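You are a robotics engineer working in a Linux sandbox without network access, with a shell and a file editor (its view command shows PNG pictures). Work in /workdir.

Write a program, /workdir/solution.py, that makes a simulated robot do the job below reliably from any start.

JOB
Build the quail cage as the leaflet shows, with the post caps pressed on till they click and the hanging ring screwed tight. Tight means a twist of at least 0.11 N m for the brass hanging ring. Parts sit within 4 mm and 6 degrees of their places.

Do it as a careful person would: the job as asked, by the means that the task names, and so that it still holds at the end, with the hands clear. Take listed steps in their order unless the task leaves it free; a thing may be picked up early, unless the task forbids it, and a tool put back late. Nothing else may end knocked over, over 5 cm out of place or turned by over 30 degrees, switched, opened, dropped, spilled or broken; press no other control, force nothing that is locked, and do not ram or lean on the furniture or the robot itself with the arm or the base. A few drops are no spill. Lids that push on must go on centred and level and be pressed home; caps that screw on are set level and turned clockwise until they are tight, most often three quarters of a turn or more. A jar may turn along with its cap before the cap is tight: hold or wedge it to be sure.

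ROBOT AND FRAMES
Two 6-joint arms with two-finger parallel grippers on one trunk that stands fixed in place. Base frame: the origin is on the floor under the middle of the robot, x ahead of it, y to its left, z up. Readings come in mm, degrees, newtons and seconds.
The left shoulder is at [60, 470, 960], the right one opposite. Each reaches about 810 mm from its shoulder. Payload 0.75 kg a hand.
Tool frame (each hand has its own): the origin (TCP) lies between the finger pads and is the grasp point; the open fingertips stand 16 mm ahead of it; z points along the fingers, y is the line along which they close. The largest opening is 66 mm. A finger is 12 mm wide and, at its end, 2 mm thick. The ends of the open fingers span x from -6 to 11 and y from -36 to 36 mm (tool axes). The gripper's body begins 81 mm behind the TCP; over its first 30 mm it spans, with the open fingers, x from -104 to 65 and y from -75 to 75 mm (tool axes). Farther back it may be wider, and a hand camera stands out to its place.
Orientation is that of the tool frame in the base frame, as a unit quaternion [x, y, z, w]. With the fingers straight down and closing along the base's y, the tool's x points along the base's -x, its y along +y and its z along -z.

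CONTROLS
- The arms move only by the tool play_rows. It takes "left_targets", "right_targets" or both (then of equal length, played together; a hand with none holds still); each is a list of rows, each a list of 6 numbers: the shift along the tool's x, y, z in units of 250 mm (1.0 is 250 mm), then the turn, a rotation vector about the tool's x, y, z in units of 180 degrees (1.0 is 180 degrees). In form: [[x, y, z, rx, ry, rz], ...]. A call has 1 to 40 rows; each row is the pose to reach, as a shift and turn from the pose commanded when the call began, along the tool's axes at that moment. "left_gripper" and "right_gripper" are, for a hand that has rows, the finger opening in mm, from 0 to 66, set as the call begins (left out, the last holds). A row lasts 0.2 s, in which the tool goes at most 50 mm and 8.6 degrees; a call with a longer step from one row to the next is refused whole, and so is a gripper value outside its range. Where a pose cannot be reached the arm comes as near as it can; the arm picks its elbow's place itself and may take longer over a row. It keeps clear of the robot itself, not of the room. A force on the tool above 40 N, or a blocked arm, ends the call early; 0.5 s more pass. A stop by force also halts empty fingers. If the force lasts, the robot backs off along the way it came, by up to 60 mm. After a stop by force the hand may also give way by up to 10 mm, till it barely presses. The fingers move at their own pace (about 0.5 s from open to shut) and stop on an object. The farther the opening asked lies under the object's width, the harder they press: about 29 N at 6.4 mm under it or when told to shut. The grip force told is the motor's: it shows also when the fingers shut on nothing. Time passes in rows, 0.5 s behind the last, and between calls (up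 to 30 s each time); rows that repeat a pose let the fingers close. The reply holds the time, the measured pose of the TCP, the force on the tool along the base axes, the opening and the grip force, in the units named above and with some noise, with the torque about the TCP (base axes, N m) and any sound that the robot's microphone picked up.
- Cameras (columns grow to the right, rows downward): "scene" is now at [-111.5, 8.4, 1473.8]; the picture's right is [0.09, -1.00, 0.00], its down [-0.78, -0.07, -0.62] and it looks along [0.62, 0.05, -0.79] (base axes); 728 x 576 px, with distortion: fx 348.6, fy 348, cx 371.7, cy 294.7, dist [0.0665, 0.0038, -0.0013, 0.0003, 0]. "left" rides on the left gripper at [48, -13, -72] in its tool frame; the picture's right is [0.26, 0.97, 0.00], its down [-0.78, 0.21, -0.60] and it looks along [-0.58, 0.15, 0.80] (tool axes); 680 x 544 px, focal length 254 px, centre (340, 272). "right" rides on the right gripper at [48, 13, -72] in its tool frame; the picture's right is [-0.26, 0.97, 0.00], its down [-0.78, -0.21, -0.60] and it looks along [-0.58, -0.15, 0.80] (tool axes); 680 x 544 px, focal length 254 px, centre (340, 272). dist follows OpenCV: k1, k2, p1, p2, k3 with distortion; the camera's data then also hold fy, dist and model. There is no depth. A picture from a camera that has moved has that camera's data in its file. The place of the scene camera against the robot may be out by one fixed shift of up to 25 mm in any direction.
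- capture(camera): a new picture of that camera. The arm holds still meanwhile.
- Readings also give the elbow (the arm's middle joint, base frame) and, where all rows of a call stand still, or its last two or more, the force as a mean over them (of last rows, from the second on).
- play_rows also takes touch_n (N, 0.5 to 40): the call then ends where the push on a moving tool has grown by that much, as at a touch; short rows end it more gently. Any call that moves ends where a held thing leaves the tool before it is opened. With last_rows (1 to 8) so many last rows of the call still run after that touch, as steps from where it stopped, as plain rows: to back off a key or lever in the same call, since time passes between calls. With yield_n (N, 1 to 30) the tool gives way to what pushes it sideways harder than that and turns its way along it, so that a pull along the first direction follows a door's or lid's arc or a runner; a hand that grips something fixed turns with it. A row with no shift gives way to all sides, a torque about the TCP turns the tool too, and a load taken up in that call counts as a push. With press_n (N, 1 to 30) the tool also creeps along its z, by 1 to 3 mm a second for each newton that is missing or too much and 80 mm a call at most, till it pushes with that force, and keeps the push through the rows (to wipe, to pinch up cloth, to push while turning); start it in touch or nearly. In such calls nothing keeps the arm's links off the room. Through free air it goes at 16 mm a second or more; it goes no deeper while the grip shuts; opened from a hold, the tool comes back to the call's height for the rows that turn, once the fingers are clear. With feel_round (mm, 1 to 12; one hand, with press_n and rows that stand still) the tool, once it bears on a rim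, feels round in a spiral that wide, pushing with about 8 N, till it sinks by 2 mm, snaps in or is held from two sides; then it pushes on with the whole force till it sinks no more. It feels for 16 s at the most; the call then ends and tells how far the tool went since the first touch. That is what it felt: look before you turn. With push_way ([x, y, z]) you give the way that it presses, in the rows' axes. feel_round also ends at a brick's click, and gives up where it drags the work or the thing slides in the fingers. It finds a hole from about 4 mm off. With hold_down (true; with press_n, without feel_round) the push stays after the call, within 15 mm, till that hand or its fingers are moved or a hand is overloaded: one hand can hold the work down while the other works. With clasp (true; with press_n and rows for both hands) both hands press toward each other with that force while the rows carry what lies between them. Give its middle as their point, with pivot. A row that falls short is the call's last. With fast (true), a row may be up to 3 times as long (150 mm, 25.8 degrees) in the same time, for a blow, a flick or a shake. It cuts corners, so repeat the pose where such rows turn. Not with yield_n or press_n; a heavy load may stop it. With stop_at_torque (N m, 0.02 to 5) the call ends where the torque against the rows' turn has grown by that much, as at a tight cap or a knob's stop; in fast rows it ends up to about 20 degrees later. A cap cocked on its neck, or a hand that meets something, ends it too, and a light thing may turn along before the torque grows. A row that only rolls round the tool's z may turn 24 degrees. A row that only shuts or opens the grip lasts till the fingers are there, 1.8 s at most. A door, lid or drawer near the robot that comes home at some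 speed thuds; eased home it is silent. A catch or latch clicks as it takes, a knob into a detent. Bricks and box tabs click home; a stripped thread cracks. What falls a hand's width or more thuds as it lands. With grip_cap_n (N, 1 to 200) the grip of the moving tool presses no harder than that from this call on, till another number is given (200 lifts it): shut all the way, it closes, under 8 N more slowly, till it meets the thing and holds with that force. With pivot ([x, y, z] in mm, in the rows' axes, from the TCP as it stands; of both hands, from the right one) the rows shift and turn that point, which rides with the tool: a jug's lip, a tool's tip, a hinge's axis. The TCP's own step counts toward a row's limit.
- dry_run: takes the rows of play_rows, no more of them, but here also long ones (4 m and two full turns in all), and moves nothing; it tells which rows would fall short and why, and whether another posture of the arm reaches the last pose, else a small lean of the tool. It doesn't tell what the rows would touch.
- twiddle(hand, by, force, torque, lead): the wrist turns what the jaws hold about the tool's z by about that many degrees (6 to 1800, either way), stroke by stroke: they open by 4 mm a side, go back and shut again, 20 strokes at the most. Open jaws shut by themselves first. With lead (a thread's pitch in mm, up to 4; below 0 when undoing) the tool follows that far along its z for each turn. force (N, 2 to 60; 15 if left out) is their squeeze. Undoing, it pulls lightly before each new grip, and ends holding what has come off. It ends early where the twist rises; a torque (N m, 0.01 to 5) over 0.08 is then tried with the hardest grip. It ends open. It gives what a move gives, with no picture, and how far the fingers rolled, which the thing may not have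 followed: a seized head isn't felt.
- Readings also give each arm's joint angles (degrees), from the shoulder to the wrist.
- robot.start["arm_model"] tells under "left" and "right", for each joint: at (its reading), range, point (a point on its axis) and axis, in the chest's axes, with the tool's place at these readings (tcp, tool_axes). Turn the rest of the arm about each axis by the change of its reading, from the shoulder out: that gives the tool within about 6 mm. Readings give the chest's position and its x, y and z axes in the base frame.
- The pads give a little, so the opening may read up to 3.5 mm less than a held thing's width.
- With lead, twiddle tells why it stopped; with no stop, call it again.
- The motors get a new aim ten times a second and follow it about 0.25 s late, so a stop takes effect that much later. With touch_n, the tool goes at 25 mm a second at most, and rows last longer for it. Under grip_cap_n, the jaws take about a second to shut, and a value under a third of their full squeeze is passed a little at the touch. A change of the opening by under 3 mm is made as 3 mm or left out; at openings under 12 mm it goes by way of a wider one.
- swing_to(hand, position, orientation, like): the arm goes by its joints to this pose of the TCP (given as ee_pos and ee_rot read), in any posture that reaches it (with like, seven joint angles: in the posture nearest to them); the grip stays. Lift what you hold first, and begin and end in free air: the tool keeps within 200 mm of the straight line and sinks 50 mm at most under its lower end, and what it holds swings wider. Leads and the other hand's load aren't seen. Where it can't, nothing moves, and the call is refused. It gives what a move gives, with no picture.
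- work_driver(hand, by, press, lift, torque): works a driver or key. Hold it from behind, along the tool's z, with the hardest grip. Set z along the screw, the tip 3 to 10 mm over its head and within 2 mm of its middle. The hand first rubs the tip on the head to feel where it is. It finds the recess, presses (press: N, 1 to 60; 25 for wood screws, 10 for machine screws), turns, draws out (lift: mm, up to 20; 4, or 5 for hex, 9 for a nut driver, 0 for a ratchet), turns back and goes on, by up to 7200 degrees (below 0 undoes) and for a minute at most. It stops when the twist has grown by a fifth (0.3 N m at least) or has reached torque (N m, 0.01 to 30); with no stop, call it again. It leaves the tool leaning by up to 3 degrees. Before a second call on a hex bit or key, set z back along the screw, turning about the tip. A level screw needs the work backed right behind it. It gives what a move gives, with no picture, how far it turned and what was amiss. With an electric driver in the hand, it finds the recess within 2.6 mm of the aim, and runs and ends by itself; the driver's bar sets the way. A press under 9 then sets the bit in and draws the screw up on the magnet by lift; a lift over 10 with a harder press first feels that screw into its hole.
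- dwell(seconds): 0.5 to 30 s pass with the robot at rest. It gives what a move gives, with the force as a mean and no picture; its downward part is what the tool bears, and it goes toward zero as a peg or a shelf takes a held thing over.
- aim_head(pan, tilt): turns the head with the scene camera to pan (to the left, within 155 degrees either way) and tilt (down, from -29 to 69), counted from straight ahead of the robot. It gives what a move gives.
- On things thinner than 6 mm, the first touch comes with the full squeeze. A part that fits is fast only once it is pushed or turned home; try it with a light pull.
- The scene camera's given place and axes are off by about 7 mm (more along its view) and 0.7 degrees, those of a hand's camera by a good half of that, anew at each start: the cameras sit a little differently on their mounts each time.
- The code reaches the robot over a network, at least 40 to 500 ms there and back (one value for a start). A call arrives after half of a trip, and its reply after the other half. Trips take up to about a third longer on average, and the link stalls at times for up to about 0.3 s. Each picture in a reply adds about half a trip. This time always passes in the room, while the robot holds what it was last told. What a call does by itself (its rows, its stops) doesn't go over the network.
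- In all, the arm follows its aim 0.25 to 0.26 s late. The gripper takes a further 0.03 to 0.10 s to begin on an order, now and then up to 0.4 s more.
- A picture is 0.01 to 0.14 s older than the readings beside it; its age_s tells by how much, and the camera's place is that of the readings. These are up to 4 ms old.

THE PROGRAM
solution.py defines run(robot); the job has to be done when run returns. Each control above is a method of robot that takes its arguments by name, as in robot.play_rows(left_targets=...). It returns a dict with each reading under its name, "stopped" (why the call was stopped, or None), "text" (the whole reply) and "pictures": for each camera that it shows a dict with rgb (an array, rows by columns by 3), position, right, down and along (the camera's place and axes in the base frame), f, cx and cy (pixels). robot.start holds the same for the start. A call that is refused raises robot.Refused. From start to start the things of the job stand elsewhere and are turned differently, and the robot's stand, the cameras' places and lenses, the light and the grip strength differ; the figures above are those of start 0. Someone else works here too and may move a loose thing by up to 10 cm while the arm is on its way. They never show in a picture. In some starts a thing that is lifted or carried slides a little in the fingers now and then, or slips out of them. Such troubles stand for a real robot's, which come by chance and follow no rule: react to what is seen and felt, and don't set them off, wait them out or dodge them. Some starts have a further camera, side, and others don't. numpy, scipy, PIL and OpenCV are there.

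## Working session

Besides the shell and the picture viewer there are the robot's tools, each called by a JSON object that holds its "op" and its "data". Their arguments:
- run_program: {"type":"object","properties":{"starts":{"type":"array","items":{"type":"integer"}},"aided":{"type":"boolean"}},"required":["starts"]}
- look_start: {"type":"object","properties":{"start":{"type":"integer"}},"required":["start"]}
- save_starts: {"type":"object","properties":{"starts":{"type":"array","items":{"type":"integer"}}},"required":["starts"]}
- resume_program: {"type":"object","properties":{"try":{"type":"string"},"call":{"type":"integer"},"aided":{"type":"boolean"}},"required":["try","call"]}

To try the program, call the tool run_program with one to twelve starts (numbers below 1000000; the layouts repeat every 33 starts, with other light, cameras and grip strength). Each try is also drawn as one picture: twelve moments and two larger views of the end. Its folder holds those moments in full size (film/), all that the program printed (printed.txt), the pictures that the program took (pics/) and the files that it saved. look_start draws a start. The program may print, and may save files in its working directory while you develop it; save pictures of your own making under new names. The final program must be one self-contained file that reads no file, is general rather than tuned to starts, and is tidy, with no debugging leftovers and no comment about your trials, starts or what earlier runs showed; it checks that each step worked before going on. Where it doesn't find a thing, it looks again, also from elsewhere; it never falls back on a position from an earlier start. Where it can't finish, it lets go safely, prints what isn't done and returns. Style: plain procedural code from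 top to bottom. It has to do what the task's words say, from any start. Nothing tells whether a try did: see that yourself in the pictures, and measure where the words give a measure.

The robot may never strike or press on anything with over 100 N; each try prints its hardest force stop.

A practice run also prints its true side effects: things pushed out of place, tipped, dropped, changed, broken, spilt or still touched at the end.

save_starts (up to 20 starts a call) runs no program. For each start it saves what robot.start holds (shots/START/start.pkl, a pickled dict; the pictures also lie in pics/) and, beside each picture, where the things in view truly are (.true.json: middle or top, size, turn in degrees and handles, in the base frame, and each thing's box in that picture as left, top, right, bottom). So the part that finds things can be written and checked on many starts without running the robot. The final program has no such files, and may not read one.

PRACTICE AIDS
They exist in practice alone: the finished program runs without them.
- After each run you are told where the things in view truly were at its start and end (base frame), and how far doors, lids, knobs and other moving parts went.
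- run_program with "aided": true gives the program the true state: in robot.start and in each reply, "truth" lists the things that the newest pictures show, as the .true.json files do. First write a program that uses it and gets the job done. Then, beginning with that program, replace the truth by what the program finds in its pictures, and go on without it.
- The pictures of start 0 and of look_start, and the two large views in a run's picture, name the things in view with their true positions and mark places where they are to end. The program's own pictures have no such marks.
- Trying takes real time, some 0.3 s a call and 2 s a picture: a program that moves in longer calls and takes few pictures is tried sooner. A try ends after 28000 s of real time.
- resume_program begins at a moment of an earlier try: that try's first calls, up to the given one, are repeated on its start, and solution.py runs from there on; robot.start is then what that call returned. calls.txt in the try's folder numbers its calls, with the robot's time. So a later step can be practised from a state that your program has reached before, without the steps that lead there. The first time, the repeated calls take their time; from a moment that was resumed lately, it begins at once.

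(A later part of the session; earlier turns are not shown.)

```bash
cd /workdir && cat src/d_move.py
```

```text
# ---------------------------------------------------------------- driving the joints

LAG = np.array([[0.15, 0.5, 0.72, 0.15, 0.3, 0.1], [-0.15, -0.1, -0.25, -0.15, -0.2, -0.1]])  # going down, going up
LAG_LOAD = np.array([[0, 0.3, 0, 1.0, 1.2, 0], [0, 0.07, 0, 1.0, 1.2, 0]])  # more degrees for each N m
LAG_ROOF = np.array([0, 0.45, 0.15, 0, 0.1, 0])  # more degrees under the weight of the roof
STILL = np.array([0.025, 0.04, 0.04, 0.1, 0.1, 0.15])  # smaller turns of a joint are not tried
GIVE = np.array([0.13, 0.13, 0.13, 0.7, 0.6, 1.5])  # degrees that a joint gives way for each N m from outside
EVERY = np.arange(6)


class Trouble(Exception):
    """A step did not work."""


def joints_read(hand, reply):
    """The joint angles of a reply, sharpened by the finer reading of the tool's place."""
    q = np.delete(np.array(reply[hand + "_joint angles"], float), 2)
    tool, points, axes = links(hand, q, False)
    J = speeds(twists(points, axes), tool[:3, 3])
    return q + J.T @ np.linalg.solve(J @ J.T + 4 * np.eye(3), reply[hand + "_ee_pos"] - tool[:3, 3])


def order(control, **arguments):
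    """Calls a control of the robot and takes in the readings."""
    try:
        W.reply = getattr(W.robot, control)(**arguments)
    except W.robot.Refused as refusal:
        raise Trouble(f"{control} was refused: {refusal}") from refusal
    heard = "".join(line for line in W.reply["text"].splitlines() if line.startswith("heard"))
    W.clicks += ("snap" in heard or "click" in heard) - ("pop" in heard)
    for hand in HANDS:
        note_joints(hand, joints_read(hand, W.reply))
        W.arm[hand].opening = W.reply[hand + "_opening"]
    return W.reply


def reach(hand, M):
    """Joint angles for a tool pose, or None if there are none within the limits."""
    q = backward(hand, M)
    return q if q is not None and (q > JOINT_LOW).all() and (q < JOINT_HIGH).all() else None


def lag(hand, q, way):
    """By how much the joints come to rest beside their aim when they last went this way (0 down, 1 up)."""
    arm = W.arm[hand]
    load = LAG_LOAD * weight_on(hand, q) + LAG_ROOF * (arm.held == "roof")
    return (arm.lag + arm.local_lag * fading(q, arm.q) + load)[way, EVERY]


def fading(q, before):
    return np.exp(-np.abs(q - before).sum() / 40)


def effort(hand, path):
    """For each leg of a joint path, the share of a row's longest step that it takes."""
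    tools = np.array([forward(hand, q, False) for q in path])
    shift = norm(np.diff(tools[:, :3, 3], axis=0), axis=1)
    swing = np.degrees(norm(np.diff(tools[:, :3, :3], axis=0), axis=(1, 2)) / 2 ** 0.5)
    return np.max([shift / 48, swing / 8.3, np.abs(np.diff(path, axis=0)).max(1) / 12], axis=0)


def play(hand, aims, opening=None, at_once=20, **options):
    """Plays joint aims as rows. Returns False if the robot stopped before their end."""
    arm, tools = W.arm[hand], []
    for last, aim, share in zip([arm.aim, *aims], aims, effort(hand, [arm.aim, *aims])):
        count = int(share) + 1
        tools += [last + (aim - last) * k / count for k in range(1, count + 1)]
    if opening is not None:
        options[hand + "_gripper"] = float(opening)
    for start in range(0, len(tools), at_once):
        steps = [inv(forward(hand, arm.aim, False)) @ forward(hand, q, False) for q in tools[start:start + at_once]]
        rows = [[*map(float, M[:3, 3] / 250), *map(float, turn_of(M[:3, :3]) / 180)] for M in steps]
        reply = order("play_rows", **{hand + "_targets": rows}, **options)
        arm.aim = tools[start + len(steps) - 1]
        if reply["stopped"]:
            arm.aim, arm.anchored = arm.q.copy(), False
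            return False
    return True


def drive(hand, path, pace=0.85, opening=None, free=True):
    """Follows a path of true joint angles, aiming ahead by the lag. In free air the lag is learnt."""
    arm, path = W.arm[hand], np.array([angles(hand), *path])
    along = np.r_[0, np.cumsum(effort(hand, path) + 1e-9)]
    count = int(along[-1] / pace + min(2.0, 4 * along[-1])) + 1
    tempo = np.minimum(np.minimum(np.arange(1, count + 1), np.arange(count, 0, -1)), 3)
    marks = along[-1] * np.cumsum(tempo) / tempo.sum()
    before, last, aim, way, aims = arm.q, arm.q, arm.aim, arm.way, []
    for q in np.array([np.interp(marks, along, column) for column in path.T]).T:
        wanted = q - joint_error(hand)
        moving = np.abs(wanted - last) > STILL
        way, last = np.where(moving, wanted > last, way), np.where(moving, wanted, last)
        aim = np.where(moving, wanted - lag(hand, wanted, way), aim)
        aims.append(aim)
    arm.way = way
    if not play(hand, aims + [aim], opening):
        raise Trouble(f"the {hand} arm was stopped: {W.reply['stopped']}")
    if norm((where(hand) - forward(hand, path[-1]))[:3, 3]) > 25:
        raise Trouble(f"the {hand} arm is held up")
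    arm.local_lag *= fading(arm.q, before)
    expected, reached = forward(hand, arm.aim + lag(hand, arm.q, way), False), forward(hand, arm.q, False)
    if free and norm(turn_of(reached[:3, :3] @ expected[:3, :3].T)) > 2:
        arm.anchored = False
    if free and arm.anchored:
        surprise = np.where(last != before, np.clip(arm.q - arm.aim - lag(hand, arm.q, way), -0.5, 0.5), 0)
        arm.lag[way, EVERY] += 0.15 * surprise
        arm.local_lag[way, EVERY] += 0.5 * surprise
        arm.lag, arm.local_lag = np.clip(arm.lag, LAG - 0.8, LAG + 0.8), np.clip(arm.local_lag, -0.7, 0.7)


def anchor(hand):
    """Makes the robot's aim known again; rows count from it."""
    arm = W.arm[hand]
    tool = forward(hand, arm.q, False)
    angle = np.radians(turn_of(tool[:3, :3]))
    quaternion = [*(np.sin(norm(angle) / 2) * unit(angle)), np.cos(norm(angle) / 2)]
    arm.aim, arm.anchored = arm.q.copy(), True
    order("swing_to", hand=hand, position=tool[:3, 3].tolist(), orientation=list(map(float, quaternion)),
          like=np.insert(arm.q, 2, 0).tolist())


def set_fingers(hand, opening):
    if not play(hand, [W.arm[hand].aim] * 2, opening):
        raise Trouble(f"the {hand} fingers were stopped: {W.reply['stopped']}")


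def press(hand, tool, force):
    """Aims so that the fingertips, at the present height over this pose, press straight down with about this force."""
    q = backward(hand, lifted(tool, (where(hand) - tool)[2, 3]))
    q = angles(hand) if q is None else q
    M, points, axes = links(hand, q)
    lever = np.degrees(speeds(twists(points, axes), carry(M, TIPS[0]))[2]) / 1000
    arm = W.arm[hand]
    arm.way = np.where(np.abs(lever) > 0.05, lever < 0, arm.way).astype(int)
    start, aim = arm.aim, q - joint_error(hand) - lag(hand, q, arm.way) - GIVE * lever * force
    return play(hand, [start + (aim - start) * share for share in (0.25, 0.5, 0.75, 1, 1)])


def line(hand, start, end):
    """Joint angles along a straight way of the tool, or None if it leaves the arm's reach."""
    count = int(norm((end - start)[:3, 3]) / 12 + norm(turn_of(end[:3, :3] @ start[:3, :3].T)) / 5) + 1
    path = [backward(hand, between(start, end, k / count)) for k in range(1, count + 1)]
    if any(q is None or (q < JOINT_LOW - 6).any() or (q > JOINT_HIGH + 4).any() for q in path):
        return None
    return path


def slide(hand, end, pace=0.3, opening=None, free=True):
    path = line(hand, where(hand), end)
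    if path is None:
        raise Trouble(f"the {hand} arm does not reach far enough")
    drive(hand, path, pace, opening, free)


def settle(hand, end, points, tolerance, tries=5):
    """Moves the tool to a pose until the points that it carries (tool frame) are level with their places.
    Returns how far they are still off."""
    for count in range(tries + 1):
        miss = norm((carry(where(hand), points) - carry(end, points)) * [1, 1, 0.4], axis=1).max()
        if miss < tolerance or count == tries:
            return miss
        slide(hand, end)


# ---------------------------------------------------------------- keeping clear

def gaps(world, balls):
    """Gap between each ball and the nearest solid or the table."""
    offset = balls[:, None, :3] - world.middle
    ball, k = np.nonzero(norm(offset, axis=2) < norm(world.half, axis=1) + balls[:, 3:] + 25)
    local = np.einsum("ni,nij->nj", offset[ball, k], world.axes[k])
    beyond, round_ = np.abs(local) - world.half[k], world.round[k]
    beyond[round_, 0], beyond[round_, 1] = norm(local[round_, :2], axis=1) - world.half[k[round_], 0], -1e3
    least = balls[:, 2] - TABLE
    np.minimum.at(least, ball, norm(np.maximum(beyond, 0), axis=1) + np.minimum(beyond.max(1), 0))
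    return least - balls[:, 3]


def ball_gap(some, others):
    return (norm(some[:, None, :3] - others[:, :3], axis=2) - some[:, 3:] - others[:, 3]).min()


def tool_balls(hand, opening=None, loaded=True):
    """Balls round the hand and what it holds, in the tool's frame."""
    arm = W.arm[hand]
    balls = hand_balls(hand, arm.opening if opening is None else opening)
    if arm.held and loaded:
        points = W.shapes[kind(arm.held)].hull
        points = points[np.unique(np.round(points / 18), axis=0, return_index=True)[1]]
        radii = np.full(len(points), 10 if arm.held == "roof" else 3)
        balls = np.vstack([balls, np.c_[carry(inv(where(hand)) @ where(arm.held), points), radii]])
    return balls


def room(hand, q, on_tool, world, other=None):
    """The arm's least gap to the things and to the other arm's balls. Big balls need more room than small ones."""
    balls = arm_balls(hand, q, on_tool)
    balls[:, 3] *= 1.12
    gap = min(gaps(world, balls).min(), 25.0)
    return gap if other is None else min(gap, ball_gap(balls, other) - 12)


def other_balls(hand):
    other = OTHER[hand]
    return arm_balls(other, angles(other), tool_balls(other))


def strain(q):
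    """Grows as the joints near their limits."""
    return np.square(np.maximum(1 - np.minimum(q - JOINT_LOW, JOINT_HIGH - q) / [20, 20, 30, 60, 30, 45], 0)).sum()


def sweep(hand, corners, upright):
    """A dense joint path through these postures. The tool's axis upright (tool frame) keeps pointing up."""
    path = []
    for a, b in zip(corners, corners[1:]):
        count = int((np.abs(b - a) / [2, 2, 2, 5, 5, 7]).max()) + 1
        for k in range(1, count + 1):
            q = a + (b - a) * k / count
            if upright is not None and k < count:
                tool = forward(hand, q)
                lean = cross(tool[:3, :3] @ upright, UP)
                R = turn(np.degrees(np.arcsin(min(norm(lean), 1))) * unit(lean)) @ tool[:3, :3]
                q = reach(hand, pose(tool[:3, 3] + WRIST * (R[:, 2] - tool[:3, 2]), R))
                if q is None or np.abs(q - (path or [a])[-1]).max() > 25:
                    return None
            path.append(q)
    return path


def detours(hand, q, upright):
    """Postures near q, from which the hand has more room: raised and drawn towards the shoulder."""
    tool = forward(hand, q)
    inward = unit((SHOULDER[hand] - tool[:3, 3]) * [1, 1, 0])
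    found = [reach(hand, pose(up * UP + back * inward) @ tool) for up, back in (
        (50, 0), (50, 40), (110, 0), (110, 50), (130, 25), (180, 40), (180, 110), (260, 130), (20, 100))]
    if upright is None:
        found += [q - [0, rise, 0, 0, 0, 0] for rise in (10, 22, 35) if q[1] - rise > JOINT_LOW[1]]
    return [p for p in found if p is not None]


def route(hand, goal, opening=None, margin=15, steady=WELLS.keys() | {"roof", *POSTS, *PANELS}):
    """A joint path to the goal that keeps the margin from everything, or None. The steady parts stay upright."""
    arm, start = W.arm[hand], angles(hand)
    world, other = solids(without=hand), other_balls(hand)
    on_tool = tool_balls(hand, max(arm.opening, opening or 0))
    upright = None
    if arm.held in steady and where(arm.held)[2, 2] > 0.9:
        upright = where(arm.held)[:3, 2] @ where(hand)[:3, :3]
    ends = [(forward(hand, q)[:3, 3], min(room(hand, q, on_tool, world, other), 16) - 1) for q in (start, goal)]
    if ends[1][1] < -6:
        return None
    legs = {}

    def clear(a, b):
        key = a.tobytes() + b.tobytes()
        if key not in legs:
            path = sweep(hand, [a, b], upright)
            for k in W.dice.permutation(len(path or ())):
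                place = forward(hand, path[k])[:3, 3]
                needed = min([margin] + [gap + 0.15 * norm(place - end) for end, gap in ends])
                if room(hand, path[k], on_tool, world, other) < needed:
                    path = None
                    break
            legs[key] = path
        return legs[key]

    ways = [[a, b] for a in [start] + detours(hand, start, upright) for b in [goal] + detours(hand, goal, upright)]
    ways.sort(key=lambda way: effort(hand, [start, *way, goal]).sum())
    for way in ways + [[a, (a + b) / 2 + W.dice.normal(size=6) * [20, 15, 15, 25, 20, 25] - [0, 15, 0, 0, 0, 0], b]
                       for a, b in ways]:
        corners = [start, *way, goal]
        if all((q > JOINT_LOW - 6).all() and (q < JOINT_HIGH + 4).all() for q in way) and all(
                clear(a, b) for a, b in zip(corners, corners[1:])):
            return [q for a, b in zip(corners, corners[1:]) for q in clear(a, b)]
    return None


def park(hand):
    """Takes an empty hand out of the way, high up on its own side."""
    goal = reach(hand, pose([330, -SENSE[hand] * 470, 1080], pointing(0, 15)))
    path = route(hand, goal) or route(hand, goal, margin=6)
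    if path is None:
        raise Trouble(f"the {hand} arm finds no way back")
    drive(hand, path)


def make_way(hand, tools):
    """Sends the other arm off if it stands near these tool poses."""
    postures = [q for q in (backward(hand, tool) for tool in tools) if q is not None]
    balls = np.vstack([arm_balls(hand, q, tool_balls(hand, 66)) for q in postures])
    if ball_gap(balls, other_balls(hand)) < 22:
        park(OTHER[hand])


def travel(hand, goal, opening=None):
    """Takes the arm to a posture along a clear way, sending the other arm off if it must."""
    path = route(hand, goal, opening) or route(hand, goal, opening, 10)
    if path is None and not W.arm[OTHER[hand]].held:
        park(OTHER[hand])
        path = (route(hand, goal, opening) or route(hand, goal, opening, 10) or route(hand, goal, opening, 10, WELLS)
                or route(hand, goal, opening, 5) or route(hand, goal, opening, 5, WELLS))
    if path is None:
        raise Trouble(f"the {hand} arm finds no clear way")
    drive(hand, path, 0.55 if W.arm[hand].held else 0.85, opening)
    if not W.arm[hand].anchored:
        anchor(hand)
```

```bash
cd /workdir && cat src/g_handle.py
```

```text
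# ---------------------------------------------------------------- planning grasps

ROUND = range(0, 360, 15)
BACK = 45.0  # the length of the straight approach


def grasps_at(points, yaws, tilts, best_tilt, width, depth=9.0, rolls=(0, 180), cost=0.0, leans=(0,), pad=PAD_X,
              slack=18):
    """Grasps: tool poses in a part's frame, with their costs. The pads meet the points depth ahead of the TCP.
    A grasp may be taken with a lean to the side; the part then swings into line with the pads. The fingers come
    opened wide, need room for the opening girth, and leave ajar."""
    return [SimpleNamespace(pose=pose(point, R) @ pose([-pad, 0, -depth]), point=point, width=width, least=width - 5,
                            taken=pose(point, turn(lean * flat(0, 0, 0, yaw)[:3, 0]) @ R) @ pose([-pad, 0, -depth]),
                            wide=min(width + slack, 66), girth=min(width + slack, 66), ajar=min(width + 13, 66),
                            cost=cost + abs(tilt - best_tilt) / 60 + abs(point[0]) / 40 + abs(lean) / 12)
            for point in np.array(points, float) for yaw in yaws for tilt in tilts for lean in leans
            for R in [pointing(yaw, tilt, roll) for roll in rolls]]


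def make_grasps():
    """The grasps for each kind of part. Deep ones cost least, as a part may slide in the fingers."""
    grasps = {name: grasps_at([(0, 0, 14)], ROUND, (0, 10, 18, 24, 36), 0, 2 * r, leans=(0, -9, 9))
              + grasps_at([(0, 0, 24)], ROUND, (0, 10, 18, 24, 36, 48), 0, 2 * r, cost=1.2, leans=(0, -9, 9))
              + grasps_at([(0, 0, 24)], range(0, 360, 10), (44, 50, 56), 0, 2 * r, cost=2, slack=10)
              + grasps_at([(0, 0, 16)], ROUND, (60, 75, 90), 60, 2 * r, cost=3) for name, r in CUP_RADIUS.items()}
    grasps["post"] = [grasp for below, depth, cost in ((34, 6, 0), (22, 6, 0.3), (50, 10, 1.5)) for grasp in grasps_at(
        [(0, 0, POST_TOP - below)], range(0, 360, 90), range(0, 100, 10), 20, 22, depth, cost=cost)]
    for grasp in grasps["post"]:
        grasp.cost += 0.5 * (grasp.pose[2, 0] > 0.2)  # from above, the camera does not see the post's foot
    for name, h in PANEL_HEIGHT.items():
        grasps[name] = [grasp for depth, cost in ((-8, 0), (-2, 0.3), (11, 1.1))
                        for grasp in grasps_at([(x, 0, h - 6) for x in (0, -16, 16, -32, 32)], (0, 180),
                                               range(0, 70, 10), 0, 6, depth, cost=cost, leans=(0, -6, 6, -12, 12))]
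    grasps["roof"] = grasps_at([(0, 0, 61)], ROUND, range(0, 90, 10), 0, 25, 6)
    grasps["cap"] = (grasps_at([(0, 0, 12)], ROUND, range(0, 141, 8), 48, 20.5, 11)
                     + grasps_at([(0, 0, 15.5)], ROUND, [90], 90, 31.5, 10, (90, 270), 1.5))
    grasps["ring"] = (grasps_at([(0, 0, EYE_MIDDLE)], (90, 270), range(54, 141, 6), 64, 2 * (EYE + WIRE), 12)
                      + grasps_at([(0, 0, 7)], (90, 270), range(60, 141, 10), 105, 2 * BARREL[0], 10, cost=0.3)
                      + grasps_at([(0, 0, 9)], (0, 180), (0,), 0, 2 * BARREL[0], 10, (0,), pad=0.7))
    grasps["presser"] = [grasp for yaw in ROUND for tilt in range(0, 36, 6) for grasp in grasps_at(
        [carry(flat(0, 0, 25.5, yaw), [-tilt / 10, 0, 0])], [yaw], [tilt], -10, 12.5, 16, (90, 270), slack=0)]
    grasps["peg"] = grasps_at([(0, 0, POST_TOP + 11)], ROUND, range(0, 60, 10), 0, 9.6, 10, range(0, 360, 90), slack=28)
    grasps["peg"] = [grasp for grasp in grasps["peg"] if abs(grasp.pose[2, 1]) < 0.4]
    return grasps


def pinches(name, hand):
    """Shallow, narrow grasps from all sides, for a cap or the ring that lies where the proper ones have no room.
    The best are those that meet the part with the middle of both pads."""
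    M, world, grasps = where(name), solids(without=name), []
    points = carry(M, [(0, 0, z) for z in ((6, 10, EYE_MIDDLE) if name == "ring" else (8, 12, 15, 18))])
    for grasp in grasps_at(points, range(0, 360, 10), range(0, 57, 7), 0, 0, 12.5, leans=(0, -10, 10, -20, 20)):
        if reach(hand, grasp.taken) is not None:
            x, y, z = carry(inv(grasp.taken) @ M, W.shapes[kind(name)].hull).T
            near, miss = (np.abs(x - PAD_X) < 9) & (z < 19), np.hypot(np.abs(x - PAD_X).clip(1.5) - 1.5, z.clip(12) - 12)
            ends = y[near].min(), y[near].max()
            tool, width = grasp.taken @ pose([0, np.mean(ends), 0]), np.ptp(ends)
            balls = hand_balls(hand, width + 8)
            gap = gaps(world, np.c_[carry(tool, balls[:, :3]), balls[:, 3]]).min()
            cost = 0.4 * sum(miss[near & (np.abs(y - end) < 0.15)].min() for end in ends) + 0.5 * max(2 - gap, 0)
            grasps.append(SimpleNamespace(pose=inv(M) @ tool, taken=inv(M) @ tool, point=carry(inv(M) @ tool, TIPS[0]),
                                          width=width, least=12, wide=width + 8, girth=width - 6, ajar=width + 13, cost=cost))
    return grasps


def awkwardness(hand, tool, rise, on_tool, world, open_world=None):
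    """The cost of working at a tool pose, coming along the fingers and leaving upward or the reverse."""
    poses = [tool, lifted(tool, rise), lifted(tool, rise / 2)] + [tool @ pose([0, 0, -d]) for d in (BACK, 15, 30)]
    postures, gap = [], 25.0
    for M in poses:
        postures.append(reach(hand, M))
        if postures[-1] is None or np.abs(postures[-1] - postures[0]).max() > 75:
            return np.inf
    for k, q in enumerate(postures):
        gap = min(gap, room(hand, q, on_tool, world if k in (1, 2) or open_world is None else open_world))
        if gap < 1.0:
            return np.inf
    return max(map(strain, postures)) + max(1 - gap / 10, 0)


def drop_for(hand, grasp, job, seat, world):
    """The cost of bringing a part in this grasp to a seat, and the least height over it to let go at."""
    tool, on_tool = seat @ grasp.pose, hand_balls(hand, grasp.ajar)
    q, options = reach(hand, lifted(tool, job.hover)), [(np.inf, 0)]
    for drop in job.drops if q is not None else ():
        if drop / 30 < min(options)[0]:
            options.append((awkwardness(hand, lifted(tool, drop), job.hover - drop, on_tool, world) + drop / 30, drop))
    return (*min(options), q)


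def seat_for(hand, grasp, job, world, start, memory):
    """The cheapest seat for a part that is brought from the posture start: cost, the seat's number, and the
    height to let go at. For screwing, the wrist is best wound back."""
    options = [(np.inf, 0, 0)]
    for k, seat in enumerate(job.seats()):
        key = hand, grasp.ajar, np.rint(seat @ grasp.pose * [20, 20, 20, 0.5]).astype(int).tobytes()
        if key not in memory:
            memory[key] = drop_for(hand, grasp, job, seat, world)
        cost, drop, q = memory[key]
        if cost < np.inf:
            way = (SENSE[hand] * q[5] + 171) / 100 if job.fasten is screw_on else np.abs(q - start).sum() / 1200
            options.append((cost + way, k, drop))
    return min(options)


def ways_to_take(job, M, grasps=None):
    """The hands and grasps, cheapest first, that may take a part lying at the pose M, judged by reach alone."""
    options = []
    for grasp in filter(job.suits, grasps or W.grasps[kind(job.name)]):
        tool = M @ grasp.taken
        if abs(tool[2, 1]) < 0.4 and tool[2, 2] < 0.02:
            failures = sum(np.trace(tool[:3, :3].T @ R) > 2.85 for R in W.failed.get(job.name, ()))
            cost, postures = grasp.cost + 3 * abs(tool[2, 1]) + failures, [(hand, reach(hand, tool)) for hand in HANDS]
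            options += [(cost + strain(q), cost, hand, grasp, q) for hand, q in postures if q is not None]
    return sorted(options, key=lambda option: option[0])


def rise_of(name):
    """How far a part is lifted straight up to come free."""
    return 45 if name in PANELS else 35


def plan(job):
    """The best hand and grasp for taking a part to one of the job's seats, or None."""
    name, best, memory = job.name, None, {}
    M, world, open_world = where(name), solids(without=name), solids()
    for least, cost, hand, grasp, q in ways_to_take(job, M, job.grasps and job.grasps()):
        if best and least > best.cost - 0.25:
            break
        cost += awkwardness(hand, M @ grasp.taken, rise_of(name), hand_balls(hand, grasp.girth), world,
                            world if name in CAPS + ["ring"] else open_world)
        if cost < (best.cost if best else np.inf):
            placing, seat, drop = seat_for(hand, grasp, job, world, q, memory)
            if cost + placing < (best.cost if best else np.inf):
                best = SimpleNamespace(cost=cost + placing, hand=hand, grasp=grasp, seat=seat, drop=drop)
    return best


# ---------------------------------------------------------------- taking and setting down

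def landmarks():
    """The parts by which the cage is told, the plainest first."""
    return [name for name in W.placed if known(name) and name in ["roof", *WELLS, *POSTS]] + ["floor"]


def shaken(share):
    """Allows for the cage sliding on the table, and for its posts and roof shifting in their play."""
    for name in landmarks():
        if name == "floor":
            loosen(name, share * np.array([2.8, 2.8, 0, 0, 0, 1.4]))
        elif name not in WELLS:
            loosen(name, share * np.array([0.1, 0.1, 0.1, 0.7, 0.7, 0.5] if name in POSTS else [1, 1, 0.3, 0.1, 0.1, 0.4]))


def spot(name, cameras, spread):
    """Looks at a part, and at the cage if the part is on it or both cameras look. Tells whether the part was seen."""
    loosen(name, spread)
    names = [name]
    if len(cameras) > 1 or "floor" in family_line(name):
        shaken(0.15)
        names = list(dict.fromkeys(landmarks() + names))
    suspects = [body for body in dict.fromkeys(["floor", name]) if body in names and W.bodies[body].parent != "racks"]
    return found(look(cameras, names, suspects)[name])


def note_rest(name, parent, M):
    """Remembers a pose at which a part may be found if it gets lost."""
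    W.rests[name] = [(parent, inv(where(parent)) @ M)] + W.rests.get(name, [])[:1]


def lose(name):
    """Forgets where a part is, and looks for it in the last pictures."""
    note_rest(name, W.bodies[name].parent, where(name))
    W.hints, W.bodies[name].present = [where(name)[:3, 3]], False
    W.hints += discover(W.pics[-1], [name])


def take(name, hand, grasp):
    """Closes the fingers, which stand open before the part, on it."""
    arm = W.arm[hand]
    for distance in (BACK, 22):
        if distance < BACK:
            slide(hand, where(name) @ grasp.taken @ pose([0, 0, -distance]))
        loose = W.bodies[name].parent is None
        if not spot(name, [hand], NUDGE if loose else NUDGE / 2) and loose:
            lose(name)
            raise Trouble(f"the {name} is not where it was")
    tool = where(name) @ grasp.taken
    W.failed[name] = W.failed.get(name, []) + [tool[:3, :3]]  # till the part has been delivered
    settle(hand, tool @ pose([0, 0, -16]), TIPS, 1.5, 2)
    slide(hand, tool, 0.2)
    if settle(hand, tool, TIPS, 0.9, 3) > 4:
        raise Trouble(f"the {hand} hand does not get at the {name}")
    set_fingers(hand, 0)
    if not max(grasp.least, 2) < arm.opening < grasp.width + 4:
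        lose(name)
        raise Trouble(f"the fingers missed the {name}")
    note_rest(name, W.bodies[name].parent, where(name))
    arm.home, local = W.rests[name][0], inv(where(hand)) @ where(name)
    point, across = carry(local, grasp.point), local[:3, :3] @ grasp.pose[:3, 1]
    R = turn(np.degrees(cross(across, np.array([0, 1.0, 0])))) @ local[:3, :3]
    arm.held, arm.grasp = name, grasp
    put(name, hand, pose(point * [1, 0, 1] - R @ grasp.point, R), [1, 0.4, 1, 1, 1.5, 1])


def grasp_in(hand):
    """The grasp as the hand has it now."""
    return SimpleNamespace(pose=inv(where(W.arm[hand].held)) @ where(hand), ajar=W.arm[hand].grasp.ajar)


def post_observer(hand, job, grasp, number, drop, afresh=False):
    """Takes the other hand to where it will see the part go in."""
    seat = job.seats()[number]
    poses = [lifted(seat, job.entry + 7), lifted(seat, job.hover), lifted(seat, drop), where(job.name)]
    tools = [M @ grasp.pose for M in poses]
    postures = [backward(hand, tool) for tool in tools + [tools[2] @ pose([0, 0, -BACK])]]
    busy = [arm_balls(hand, q, hand_balls(hand, grasp.ajar)) for q in postures if q is not None]
    keys = carry(lifted(seat, job.entry), job.keys)
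    subjects = {mate: subject_at(keys[[norm(keys - where(mate)[:3, 3], axis=1).argmin()]], where(mate),
                                 [1.5, 1.5, 1, 0.5, 0.5, 0.7]) for mate in job.mates}
    subjects[job.name] = subject_at(keys, tools[0], [1.5, 1.5, 1.5, 0.5, 2.5, 0.5])
    watch(OTHER[hand], subjects, busy or [other_balls(OTHER[hand])], {job.name: poses[0]}, afresh)


def check_grip(hand):
    if W.arm[hand].opening < 2:
        raise Trouble(f"the {W.arm[hand].held} has slipped out")


def fetch(job, choice):
    name, hand, grasp = job.name, choice.hand, choice.grasp
    tool = where(name) @ grasp.taken
    make_way(hand, [tool, tool @ pose([0, 0, -BACK]), lifted(tool, rise_of(name))])
    travel(hand, reach(hand, tool @ pose([0, 0, -BACK])), grasp.wide)
    if job.mates:
        post_observer(hand, job, grasp, choice.seat, choice.drop)
    take(name, hand, grasp)
    W.arm[hand].job = job
    if not has_entered(job):
        slide(hand, lifted(where(hand), rise_of(name)), 0.2, free=False)


def tool_for(hand, seat):
    """The tool pose that has the held part at the seat."""
    return seat @ grasp_in(hand).pose


def height_over(name, seat):
    return where(name)[2, 3] - seat[2, 3]


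def lower(hand, job, seat, end):
    """Lowers the held part in steps to the height end over its seat. Returns the height at which it came to rest."""
    height = min(height_over(job.name, seat), job.entry + 5)
    for _ in range(24):
        rest = height_over(job.name, seat)
        if rest < end + 0.8 or rest - height > (job.push if rest < job.entry - 3 else 5):
            break
        step = 20 if rest < job.entry - 10 and rest - height < 3 else 3.5
        height = max(height - step, min(height - 2.5, end + 1))
        slide(hand, tool_for(hand, lifted(seat, height)), 0.2, free=height > job.entry + 1)
    return height_over(job.name, seat)


def sight(hand, job, number, drop, afresh):
    """Looks at the held part and its mates, from further sides until the other hand's camera has seen them."""
    for count in range(3 if job.mates else 1):
        check_grip(hand)
        if job.mates and (afresh or count):
            post_observer(hand, job, grasp_in(hand), number, drop, afresh=True)
        spot(job.name, [OTHER[hand], hand] if job.mates else [hand], SLIP * 0.7)
        seen = sum(found(best_share(mate), 0.4) for mate in job.mates)
        if job.mates and found(W.shares[OTHER[hand]][job.name]) and 2 * seen >= len(job.mates):
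            return


def carry_over(hand, job):
    """Carries the held part to above the best seat. Returns the seat's number and the height to let go at."""
    check_grip(hand)
    spot(job.name, [hand], SLIP)
    world = solids(without=job.name)
    if has_entered(job):
        return nearest_seat(job), drop_for(hand, grasp_in(hand), job, job.seats()[nearest_seat(job)], world)[1]
    cost, number, drop = seat_for(hand, grasp_in(hand), job, world, angles(hand), {})
    if cost == np.inf:
        cost, number, drop = seat_for(hand, W.arm[hand].grasp, job, world, angles(hand), {})
    goal = reach(hand, tool_for(hand, lifted(job.seats()[number], job.hover))) if cost < np.inf else None
    if goal is None:
        raise Trouble(f"the {job.name} cannot be brought to its place")
    tool = tool_for(hand, lifted(job.seats()[number], drop))
    make_way(hand, [forward(hand, goal), tool, tool @ pose([0, 0, -BACK])])
    travel(hand, goal)
    return number, drop


def go_on(hand, job, number, drop):
    """Looks whether a wide part has entered at all of its keys, as it may just have swung in the fingers, and if so
    lowers it on. Returns its height."""
    loosen(job.name, SLIP)
    sight(hand, job, number, drop, False)
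    seat = job.seats()[number]
    miss = carry(where(job.name), job.keys) - carry(seat, job.keys)
    if miss[:, 2].max() > job.entry - 5 or norm(miss[:, :2], axis=1).max() > 6:
        return job.entry
    return lower(hand, job, seat, drop)


def set_down(hand, job):
    """Carries the held part to a seat and lowers it in. What has gone in deep is never pulled out again, as the
    cage would come along. Returns the seat's number."""
    name, wide = job.name, len(job.keys) > 1
    number, drop = carry_over(hand, job)
    note_rest(name, job.base, job.seats()[number])
    sight(hand, job, number, drop, False)
    for count in range(6):
        rest = height_over(name, job.seats()[number])
        if job.mates and rest > job.entry - 1:
            if not W.arm[hand].anchored or count:
                anchor(hand)
            slide(hand, tool_for(hand, lifted(job.seats()[number], job.entry + 7)))
        if job.mates:
            sight(hand, job, number, drop, count in (2, 4))
        seat, keys = job.seats()[number], carry(inv(grasp_in(hand).pose), job.keys)
        cost, least, _ = drop_for(hand, grasp_in(hand), job, seat, solids(without=name))
        drop = least if cost < np.inf else drop
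        if rest > job.entry - 1:
            settle(hand, tool_for(hand, lifted(seat, job.entry + 5)), keys, 0.8 if job.mates else 2, 4)
        rest = lower(hand, job, seat, max(drop, job.entry - 11) if wide and rest > job.entry - 7 else drop)
        if wide and rest < job.entry - 3:
            rest = go_on(hand, job, number, drop)
        deep = rest < job.entry - 14
        down = rest < drop + (3 if job.mates else 12) or deep and (rest < 60 or count > 1)
        if job.fasten(hand, job, seat) if job.fasten else down:
            return nearest_seat(job) if job.fasten else number
        clearance = 1 if deep else job.entry + 10 - (carry(where(name), job.keys) - carry(seat, job.keys))[:, 2].min()
        slide(hand, lifted(where(hand), clearance), 0.2, free=False)
        shaken(1)
        loosen(name, SLIP + 0.5)
    raise Trouble(f"the {name} does not go into its place")


def inspect(hand, job, spread):
    """Looks, if need be from further sides, whether a part that this hand has let go lies where it is thought to."""
    name, other = job.name, OTHER[hand]
    if not job.mates:
        return spot(name, [hand], spread)
    for count in range(3):
        if count:
            subject = subject_at(carry(where(name), job.keys), where(name), [2, 2, 4, 1, 1, 1])
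            watch(other, {name: subject}, [other_balls(other)], {}, True)
        spot(name, [other, hand], spread)
        if found(W.shares[other][name] if name in PANELS else best_share(name), 0.5):
            return True
    return found(best_share(name), 0.6)


def let_go(hand, job, seat):
    """Opens the fingers, draws them back and looks whether the part has stayed."""
    arm, name = W.arm[hand], job.name
    set_fingers(hand, max(arm.grasp.ajar, arm.opening + 8))
    arm.held = None
    put(name, job.base, inv(where(job.base)) @ seat, job.play)
    slide(hand, where(hand) @ pose([0, 0, -BACK]), free=False)
    anchor(hand)
    shaken(1 if job.mates else 0)
    if name not in W.fastened and not inspect(hand, job, np.multiply(job.play, 0.5)):
        lose(name)
        hunt([name], W.hints)


def nearest_seat(job):
    return np.argmin([norm(turn_of(seat[:3, :3] @ where(job.name)[:3, :3].T)) for seat in job.seats()])


def misfit(job):
    """How far (mm) the part is off the nearest of its seats: to the side, and in height."""
    points = np.vstack([job.keys, job.keys[0] + 30 * UP])
    misses = [np.abs(carry(where(job.name), points) - carry(seat, points)) for seat in job.seats()]
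    miss = min(misses, key=np.sum)
    return norm(miss[:, :2], axis=1).max(), miss[:, 2].max()


def has_entered(job):
    """Whether a part is on its way into its mates."""
    return bool(job.mates) and np.less(misfit(job), (8, job.entry - 1)).all()


def bring(job, choice):
    """Takes a part and sets it down on one of the job's seats."""
    if not holder(job.name):
        fetch(job, choice)
    hand = holder(job.name)
    number = set_down(hand, job)
    let_go(hand, job, job.seats()[number])


def push_home(job):
    """Takes hold of a part that has stuck on its way in, and pushes it on."""
    seat, top = job.seats()[nearest_seat(job)], where(job.name)
    rest = height_over(job.name, seat)
    choice = plan(SimpleNamespace(**{**vars(job), "seats": lambda: [seat], "hover": rest + 1,
                                     "drops": [drop for drop in job.drops if drop < rest - 3]}))
    if choice:
        hand, tool = choice.hand, top @ choice.grasp.taken @ pose([0, 0, -BACK])
        make_way(hand, [tool, top @ choice.grasp.taken, seat @ choice.grasp.pose])
        travel(hand, reach(hand, tool), choice.grasp.wide)
        take(job.name, hand, choice.grasp)
        W.arm[hand].job = job
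        lower(hand, job, seat, choice.drop - 3)
        let_go(hand, job, seat)


def sits(job):
    """Whether a part is in its seat. If it has only gone in part of the way, it is pushed home first."""
    if holder(job.name) or not job.mates:
        return False
    for allowed in (3.5, 6):
        aside, height = misfit(job)
        if aside < 6 and allowed < height < job.entry - 2 and not job.fasten:
            push_home(job)
    aside, height = misfit(job)
    return job.name in W.fastened if job.fasten else aside < 6 and height < max(7, job.entry - 14)


def deliver(name, stages):
    """Does the first of the jobs that stages() gives. The later ones lay the part so that earlier ones can be done."""
    allowed = 9
    for _ in range(5):
        hunt([name], W.hints)
        jobs = stages()
        if sits(jobs[0]):
            return
        for rank, job in enumerate(jobs[:allowed]):
            choice = None if holder(name) else plan(job)
            if choice or holder(name) and job.suits(W.arm[holder(name)].grasp) and rank == W.rank:
                break
        else:
            break
        W.rank, allowed = rank, max(rank, 1)
        bring(job, choice)
        W.failed.pop(name, None)
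        if rank == 0 and not job.mates:
            return
    raise Trouble(f"no grasp brings the {name} to its place")
```

```bash
cd /workdir && cat src/e_look.py src/z_run.py
```

```text
# ---------------------------------------------------------------- looking

PAD_X = 2.7  # the middle of the pads in the tool's frame
TIPS = [(PAD_X, 0, 12)]
SLIP = np.array([0.8, 0.15, 0.8, 0.4, 1.0, 0.3])  # how a part may shift in the fingers between two looks
NUDGE = np.array([1.0, 1.0, 0.1, 0.1, 0.1, 1.5])  # and how on the table


def capture(camera):
    data = W.robot.capture(camera=camera)["pictures"][camera]
    if camera in HANDS:
        q = backward(camera, camera_pose(data) @ inv(W.arm[camera].mount), False)
        if q is not None and np.abs(q - W.arm[camera].q).max() < 3:
            note_joints(camera, q)
    return data


def take_pictures(cameras):
    W.pics = [develop(camera, data) for camera, data in [(camera, capture(camera)) for camera in cameras]]


def refit(names):
    """Fits the racks and these bodies to the last pictures. Returns each body's best share of edges found, or None
    where it was not in view; W.shares has them for each camera."""
    names, W.shares = ["racks"] + names, {}
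    for pic in W.pics:
        groups = [("racks", [name for name in names if not holder(name)], 5.0)]
        if "floor" in names:
            groups.append(("floor", with_riders("floor"), 1.2))
        for root, group, least_sway in groups:
            view = joint_view(pic, where(pic.eye), group)
            if len(view.u) > 20:
                W.x += search(pic, view, locate(root)[1] - locate(pic.eye)[1], least_sway)
        cage = with_riders("floor") if "floor" in names else []
        W.shares[pic.camera] = {name: fit(pic, name, aligned=name in cage) for name in names}
    return {name: best_share(name) for name in names}


def best_share(name):
    return max((shares[name] for shares in W.shares.values() if shares.get(name) is not None), default=None)


def group_share(name):
    """The middling share of a body and its riders."""
    shares = [share for share in map(best_share, with_riders(name)) if share is not None]
    return np.median(shares) if shares else None


def holder(name):
    return next((hand for hand in HANDS if W.arm[hand].held == name), None)


def agreement(name):
    """Grows with each edge of a body and its riders that the last pictures show, and falls with each that is not."""
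    total = 0.0
    for pic in W.pics:
        view = joint_view(pic, where(pic.eye), with_riders(name))
        if len(view.u):
            offset, clear = edge_offsets(pic, view, 1.0)
            total += np.sum(((clear > 0) & (np.abs(offset) < 1)) - 0.4)
    return total


def slide_plane(name):
    """The plane (x and y of a frame) in which a body may have slid, by how much (mm, mm, degrees), and how well
    its pose is known once the slide has been found."""
    M, parent = where(name), W.bodies[name].parent
    if parent is None:
        return pose(middle_ball(name, M)[0, :3]), np.array([8, 8, 10]), 2 * NUDGE
    normal, middle, spread, rest = M[:3, 1], M[:3, 3], (breadth(name) / 4, 2, 3), np.ones(6)
    if parent in HANDS:
        normal, middle, spread, rest = where(parent)[:3, 1], carry(where(parent), TIPS[0]), (13, 4, 15), 2 * SLIP + 1
    down = unit(cross(normal, cross(normal, UP + 1e-3)))
    return pose(middle, np.c_[down, cross(normal, down), normal]), np.array(spread), rest


def slid(name, farther=1):
    """The pose that fits the last pictures best if a body has slid a good way, or None if it has not."""
    (frame, spread, _), views = slide_plane(name), []
    spread, count = spread * [farther, farther, 1], 1500 * farther
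    for pic in W.pics:
        view = joint_view(pic, where(pic.eye), with_riders(name))
        edge_on = abs(unit(where(pic.eye)[:3, 3] - frame[:3, 3]) @ frame[:3, 2]) < 0.3
        if len(view.u) >= 12 and not (name in PANELS and edge_on):
            views.append((pic, thinned(view, 130)))
    guesses = W.dice.normal(size=(count, 3)) * W.dice.uniform(0.3, 1.5, (count, 1)) * spread
    for blur in (4, 2, 2, 1, 1) if views else ():
        guesses[0] = 0
        merit = -0.004 * np.square(guesses / spread).sum(1) - bool(holder(name)) * (np.abs(guesses[:, 0] - 10) > 14)
        cos, sin = np.cos(np.radians(guesses[:, 2:])), np.sin(np.radians(guesses[:, 2:]))
        for pic, view in views:
            x, y, z = carry(inv(frame), view.points).T
            moved = np.stack([cos * x - sin * y + guesses[:, :1], sin * x + cos * y + guesses[:, 1:2], 0 * cos + z], -1)
            u = project(pic, inv(frame) @ where(pic.eye), moved)
            merit += ((edge_scores(pic, view, u, blur) - 0.3) * inside(pic, u)).sum(1) / 130
        best = guesses[np.argsort(-merit)[:12]]
        guesses = np.vstack([guesses[:1], best, np.repeat(best, 25, 0) + 0.6 * blur * W.dice.normal(size=(300, 3))])
    if not views or np.abs(best[0]).max() < 2:
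        return None
    return frame @ flat(*best[0, :2], 0, best[0, 2]) @ inv(frame) @ where(name)


def rolled(name):
    """The pose that fits the last picture best if a part on the table has rolled or tipped over."""
    before = belief()
    M = scan(W.pics[-1], name, middle_ball(name, where(name))[0, :3])[1]
    believe(*before)
    W.bodies[name].present = True
    return M


def fits_poorly(name):
    if name == "floor":
        return not found(group_share(name), 0.62)
    return any(shares[name] is not None and shares[name] < 0.6 for shares in W.shares.values())


def other_poses(name):
    """One after the other, the poses worth trying for a body that may have been jolted, have slid or have rolled."""
    if fits_poorly(name):
        yield where(name)
    if fits_poorly(name) or name != "floor":
        yield slid(name)
    if fits_poorly(name) and name == "floor":
        yield slid(name, 4)
    if name in [*CAPS, "ring"] and W.bodies[name].parent is None and not found(best_share(name), 0.75):
        yield rolled(name)


def look(cameras, names, suspects=()):
    """Takes pictures and fits these bodies. For each of the suspects it also tries other poses."""
    take_pictures(cameras)
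    before = belief()
    refit(names)
    for name in suspects:
        for M in other_poses(name):
            if M is not None:
                stayed, score, local = belief(), agreement(name), inv(where(W.bodies[name].parent)) @ M
                believe(*before)
                shift(name, local, slide_plane(name)[2])
                changed = belief()
                refit(names)
                if found(group_share(name)) and agreement(name) > max(score, 0) * 1.1 + 5:
                    before = changed
                else:
                    believe(*stayed)
    return {name: best_share(name) for name in names}


def found(share, least=0.45):
    return share is not None and share >= least


def unsure(hand):
    """How far (mm) the tool may be from where it is thought to be among the things."""
    J = speeds(locate(hand)[1] - locate("racks")[1], where(hand)[:3, 3])
    return np.trace(J @ W.P @ J.T) ** 0.5


def camera_at(hand, place, target, row, roll):
    """The tool pose that has the camera at this place, seeing the target in this row of its picture."""
    lens, mount = W.arm[hand].lens, W.arm[hand].mount
    ray = unit(mount[:3, :3] @ [0, (row - lens.centre[1]) / lens.f, 1])
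    sight = unit(target - place)
    frames = [np.c_[a, unit(cross(a, b)), cross(a, unit(cross(a, b)))]
              for a, b in ((sight, (SHOULDER[hand] - target) * [1, 1, 0] - 300 * UP), (ray, np.array([1.0, 0, 0])))]
    R = frames[0] @ turn([roll, 0, 0]) @ frames[1].T
    return pose(place - R @ mount[:3, 3], R)


def viewpoints(hand, target, world, other, distances=(150, 330), rises=(10, 75), count=28):
    """Postures, clear of everything, from which the hand's camera sees the target."""
    home, postures = np.degrees(np.arctan2(*(SHOULDER[hand] - target)[1::-1])), []
    on_tool = tool_balls(hand, 66) + [0, 0, 0, 1.5 * unsure(hand)]
    for _ in range(400 + 30 * count):
        azimuth, rise = home + W.dice.uniform(-110, 110), W.dice.uniform(*rises)
        place = target + W.dice.uniform(*distances) * turn([0, 0, azimuth]) @ turn([0, -rise, 0])[:, 0]
        q = reach(hand, camera_at(hand, place, target, W.dice.uniform(110, 240), W.dice.uniform(-180, 180)))
        if q is not None and strain(q) < 1.0 and room(hand, q, on_tool, world, other) > 20:
            postures.append(q)
            if len(postures) == count:
                break
    return postures


def doubt(hand, q, name, M, subject, world, balls):
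    """How unsure (mm) the subject's points on a body at the pose M would be after a picture from the posture q."""
    arm = W.arm[hand]
    view = visible_edges(arm.lens, forward(hand, q) @ arm.mount, name, M, world, balls)
    H = information(view, np.minimum(view.contrast / 40, 1)) @ view.row if len(view.u) >= 16 else np.zeros((6, 6))
    spread = inv(inv(subject.sway @ subject.sway.T) + H)
    levers = [speeds(np.eye(6), point) * [[1], [1], [0.5]] for point in subject.points]
    return np.mean([np.trace(S @ spread @ S.T) for S in levers]) ** 0.5


def subject_at(points, frame, spread):
    """Points to be watched, which may be off by shifts along and turns about the frame's axes."""
    shifts = np.vstack([frame[:3, :3], np.zeros((3, 3))])
    return SimpleNamespace(points=points, sway=np.hstack([shifts, twists(frame[:3, 3], frame[:3, :3].T)]) * spread)


def watch(hand, subjects, busy, moved, afresh):
    """Takes a free hand to where its camera best shows the subjects, if afresh from another side than now. busy
    holds the balls of the other arm in each posture that it will take, first the one in which it is watched."""
    world, taken, now = solids(moved=moved), np.vstack(busy), angles(hand)
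    poses = {name: moved.get(name, where(name)) for name in subjects}
    target = np.vstack([subject.points for subject in subjects.values()]).mean(0)
    postures = viewpoints(hand, target, world, taken)
    if W.arm[hand].opening > 60 and room(hand, now, tool_balls(hand), world, taken) > 14:
        postures.append(now)

    def sight(q):
        return unit(((forward(hand, q) @ W.arm[hand].mount)[:3, 3] - target) * [1, 1, 0])

    def cost(q):
        doubts = [doubt(hand, q, name, poses[name], subject, world, busy[0]) for name, subject in subjects.items()]
        stale = (sight(q) @ sight(now)) ** 2 if afresh else 0.08 * (q is not now)
        return np.mean(doubts) + 0.0004 * np.abs(q - now).sum() + 0.1 * strain(q) + stale

    for q in sorted(postures, key=cost)[:6]:
        if q is now:
            return
        path = route(hand, q, 66)
        if path is not None:
            return drive(hand, path, opening=66)
    park(hand)


# ---------------------------------------------------------------- the whole job

def begin(robot):
    start = robot.start
    W.robot, W.x, W.P, W.bodies, W.arm = robot, np.zeros(0), np.zeros((0, 0)), {}, {}
    W.placed, W.fastened, W.capped, W.post_at, W.rank, W.clicks = [], [], [], {}, 0, 0
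    W.pics, W.shares, W.hints, W.rests, W.failed = [], {}, [], {}, {}
    W.shapes, W.grasps, W.dice = make_shapes(), make_grasps(), np.random.default_rng(0)
    W.gain = {camera: np.ones(3) for camera in HANDS + ("scene",)}
    put("trunk", None, np.eye(4), np.zeros(6))
    for hand in HANDS:
        q = joints_read(hand, start)
        mount = inv(forward(hand, q, False)) @ camera_pose(start["pictures"][hand])
        W.arm[hand] = SimpleNamespace(
            q=q, aim=q, way=np.zeros(6, int), lag=LAG.copy(), local_lag=0 * LAG, anchored=False, held=None, grasp=None,
            home=None, job=None, opening=start[hand + "_opening"], lens=lens_of(hand, start["pictures"][hand]),
            mount=mount, offset=new_block(JOINT_OFFSET), play=new_block(JOINT_PLAY))
        put(hand + " base", None, pose(SHOULDER[hand]), [4.5, 4.5, 4, 0.35, 0.35, 0])
        put(hand + " eye", hand, mount, [4.5, 4.5, 5.5, 0.35, 0.35, 0.35])
    for hand in HANDS:
        fit(develop(hand, start["pictures"][hand]), hand)
        W.arm[hand].lens.hidden = finger_mask(W.arm[hand].lens)


def overview():
    """A picture of the scene camera in which the racks are found; if need be, the head is turned."""
    for pan, tilt in ((None, None), (0, 48), (18, 55), (-18, 55)):
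        if pan is not None:
            order("aim_head", pan=pan, tilt=tilt)
        data = capture("scene")
        put("scene eye", None, camera_pose(data), [14, 14, 14, 0.7, 0.7, 0.7])
        pic = develop("scene", data)
        if find_racks(pic):
            return pic
    raise Trouble("the racks are not found")


def survey():
    """Finds all parts, and with them the errors of the arms."""
    for hand in HANDS:
        anchor(hand)
        rise = line(hand, where(hand), lifted(where(hand), 1040 - where(hand)[2, 3]))
        if rise and where(hand)[2, 3] < 1020:
            drive(hand, rise)
        park(hand)
    pic = overview()
    for name in ("roof", "floor"):
        discover(pic, [name])
    hunt(PARTS, [place for name in ("cap", "dish", "blue") for place in blobs(pic, name)], first=HANDS * 3)
    W.site = building_place()


def make_room():
    """Clears the floor's way. Each arm gets a cap, and the ring goes to the arm that can stand over the roof."""
    hands = {"ring": min(HANDS, key=lambda hand: distance_from(hand, W.site[:3, 3]))}
    for hand in HANDS:
        spare = [cap for cap in CAPS if cap not in hands]
        hands[min(spare, key=lambda cap: distance_from(hand, where(cap)[:3, 3]))] = hand
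    for name in sorted(SMALL, key=lambda name: (name in hands, name not in WELLS)):
        with suppress(Trouble):
            attempt(clear_away, name, hands.get(name))
        if holder(name):
            withdraw(holder(name))


def free_hand(hand):
    """After a step that did not work, lets go of what has gone in and takes the hand out of touch."""
    arm = W.arm[hand]
    if arm.held and arm.opening < 2:
        name, arm.held = arm.held, None
        W.hints, W.bodies[name].present = [where(name)[:3, 3]], False
        W.bodies[name].parent = None
    if arm.held and has_entered(arm.job):
        let_go(hand, arm.job, where(arm.held))
    if not arm.held and arm.opening < 60:
        set_fingers(hand, min(arm.opening + 14, 66))
    if room(hand, angles(hand), tool_balls(hand), solids(without=hand)) < 12:
        up, back = lifted(where(hand), 25), where(hand) @ pose([0, 0, -30])
        ends = [end for end in ((up, back) if arm.held else (back, up)) if line(hand, where(hand), end)]
        if ends:
            slide(hand, ends[0], free=False)
    if not arm.anchored:
        anchor(hand)


def grip_anew(hand):
    """Puts down a part that the hand could not deliver as it holds it. A panel would fall over, so it is only
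    stood up between the loosened fingers and taken again."""
    arm, job = W.arm[hand], down_job(hand)
    if job.name == "roof":
        return put_back(hand)
    if job.name not in PANELS:
        return bring(job, None)
    seat = job.seats()[set_down(hand, job)]
    set_fingers(hand, 12)
    slide(hand, seat @ arm.grasp.pose, 0.2, free=False)
    settle(hand, seat @ arm.grasp.pose, TIPS, 1.5, 2)
    set_fingers(hand, 0)
    put(job.name, hand, inv(where(hand)) @ seat, 2 * SLIP + 1)
    slide(hand, lifted(where(hand), 35), 0.2, free=False)


def attempt(step, *arguments):
    """Does a step, with up to five more tries."""
    for count in range(5):
        try:
            return step(*arguments)
        except Trouble as trouble:
            print("Trying again:", trouble)
        for hand in HANDS:
            with suppress(Trouble):
                free_hand(hand)
                if count % 2 and W.arm[hand].held:
                    grip_anew(hand)
    return step(*arguments)


def build():
    """The steps of the leaflet, in its order."""
    attempt(draw_floor)
    W.placed.append("floor")
    for name in WELLS:
        attempt(place_cup, name)
    for _ in POSTS:
        attempt(place_post)
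    for side in ("left", "back", "right"):
        attempt(place_wall, side)
    attempt(place, panel_job("gate", SIDES["front"]))
    attempt(place, panel_job("door", SIDES["front"], PANEL_HEIGHT["gate"]))
    attempt(place_roof)
    W.clicks = 0
    for _ in CAPS:
        attempt(place_cap)
    attempt(place_ring)


def put_back(hand):
    """Sets what a hand still holds down where it was taken from."""
    arm = W.arm[hand]
    parent, local = arm.home
    bring(new_job(arm.held, lambda: [where(parent) @ local], 25 if parent else 0, base=parent, hover=45), None)


def withdraw(hand):
    """Lets go of all that a hand holds, and takes it clear of the cage."""
    arm = W.arm[hand]
    for way in (free_hand, put_back, grip_anew):
        if arm.held:
            with suppress(Trouble):
                way(hand)
    for _ in range(3):
        with suppress(Trouble):
            if arm.held:
                set_fingers(hand, min(arm.opening + 13, 66))
                W.bodies[arm.held].present, arm.held = False, None
            free_hand(hand)
            return park(hand)
    print(f"Not done: the {hand} hand could not be taken clear")


def run(robot):
    begin(robot)
    try:
        attempt(survey)
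        make_room()
        build()
    except Trouble as trouble:
        print(f"Stopped, as {trouble}. Not done:", ", ".join(name for name in PARTS if name not in W.placed))
    for hand in sorted(HANDS, key=lambda side: not W.arm[side].held):
        withdraw(hand)
```

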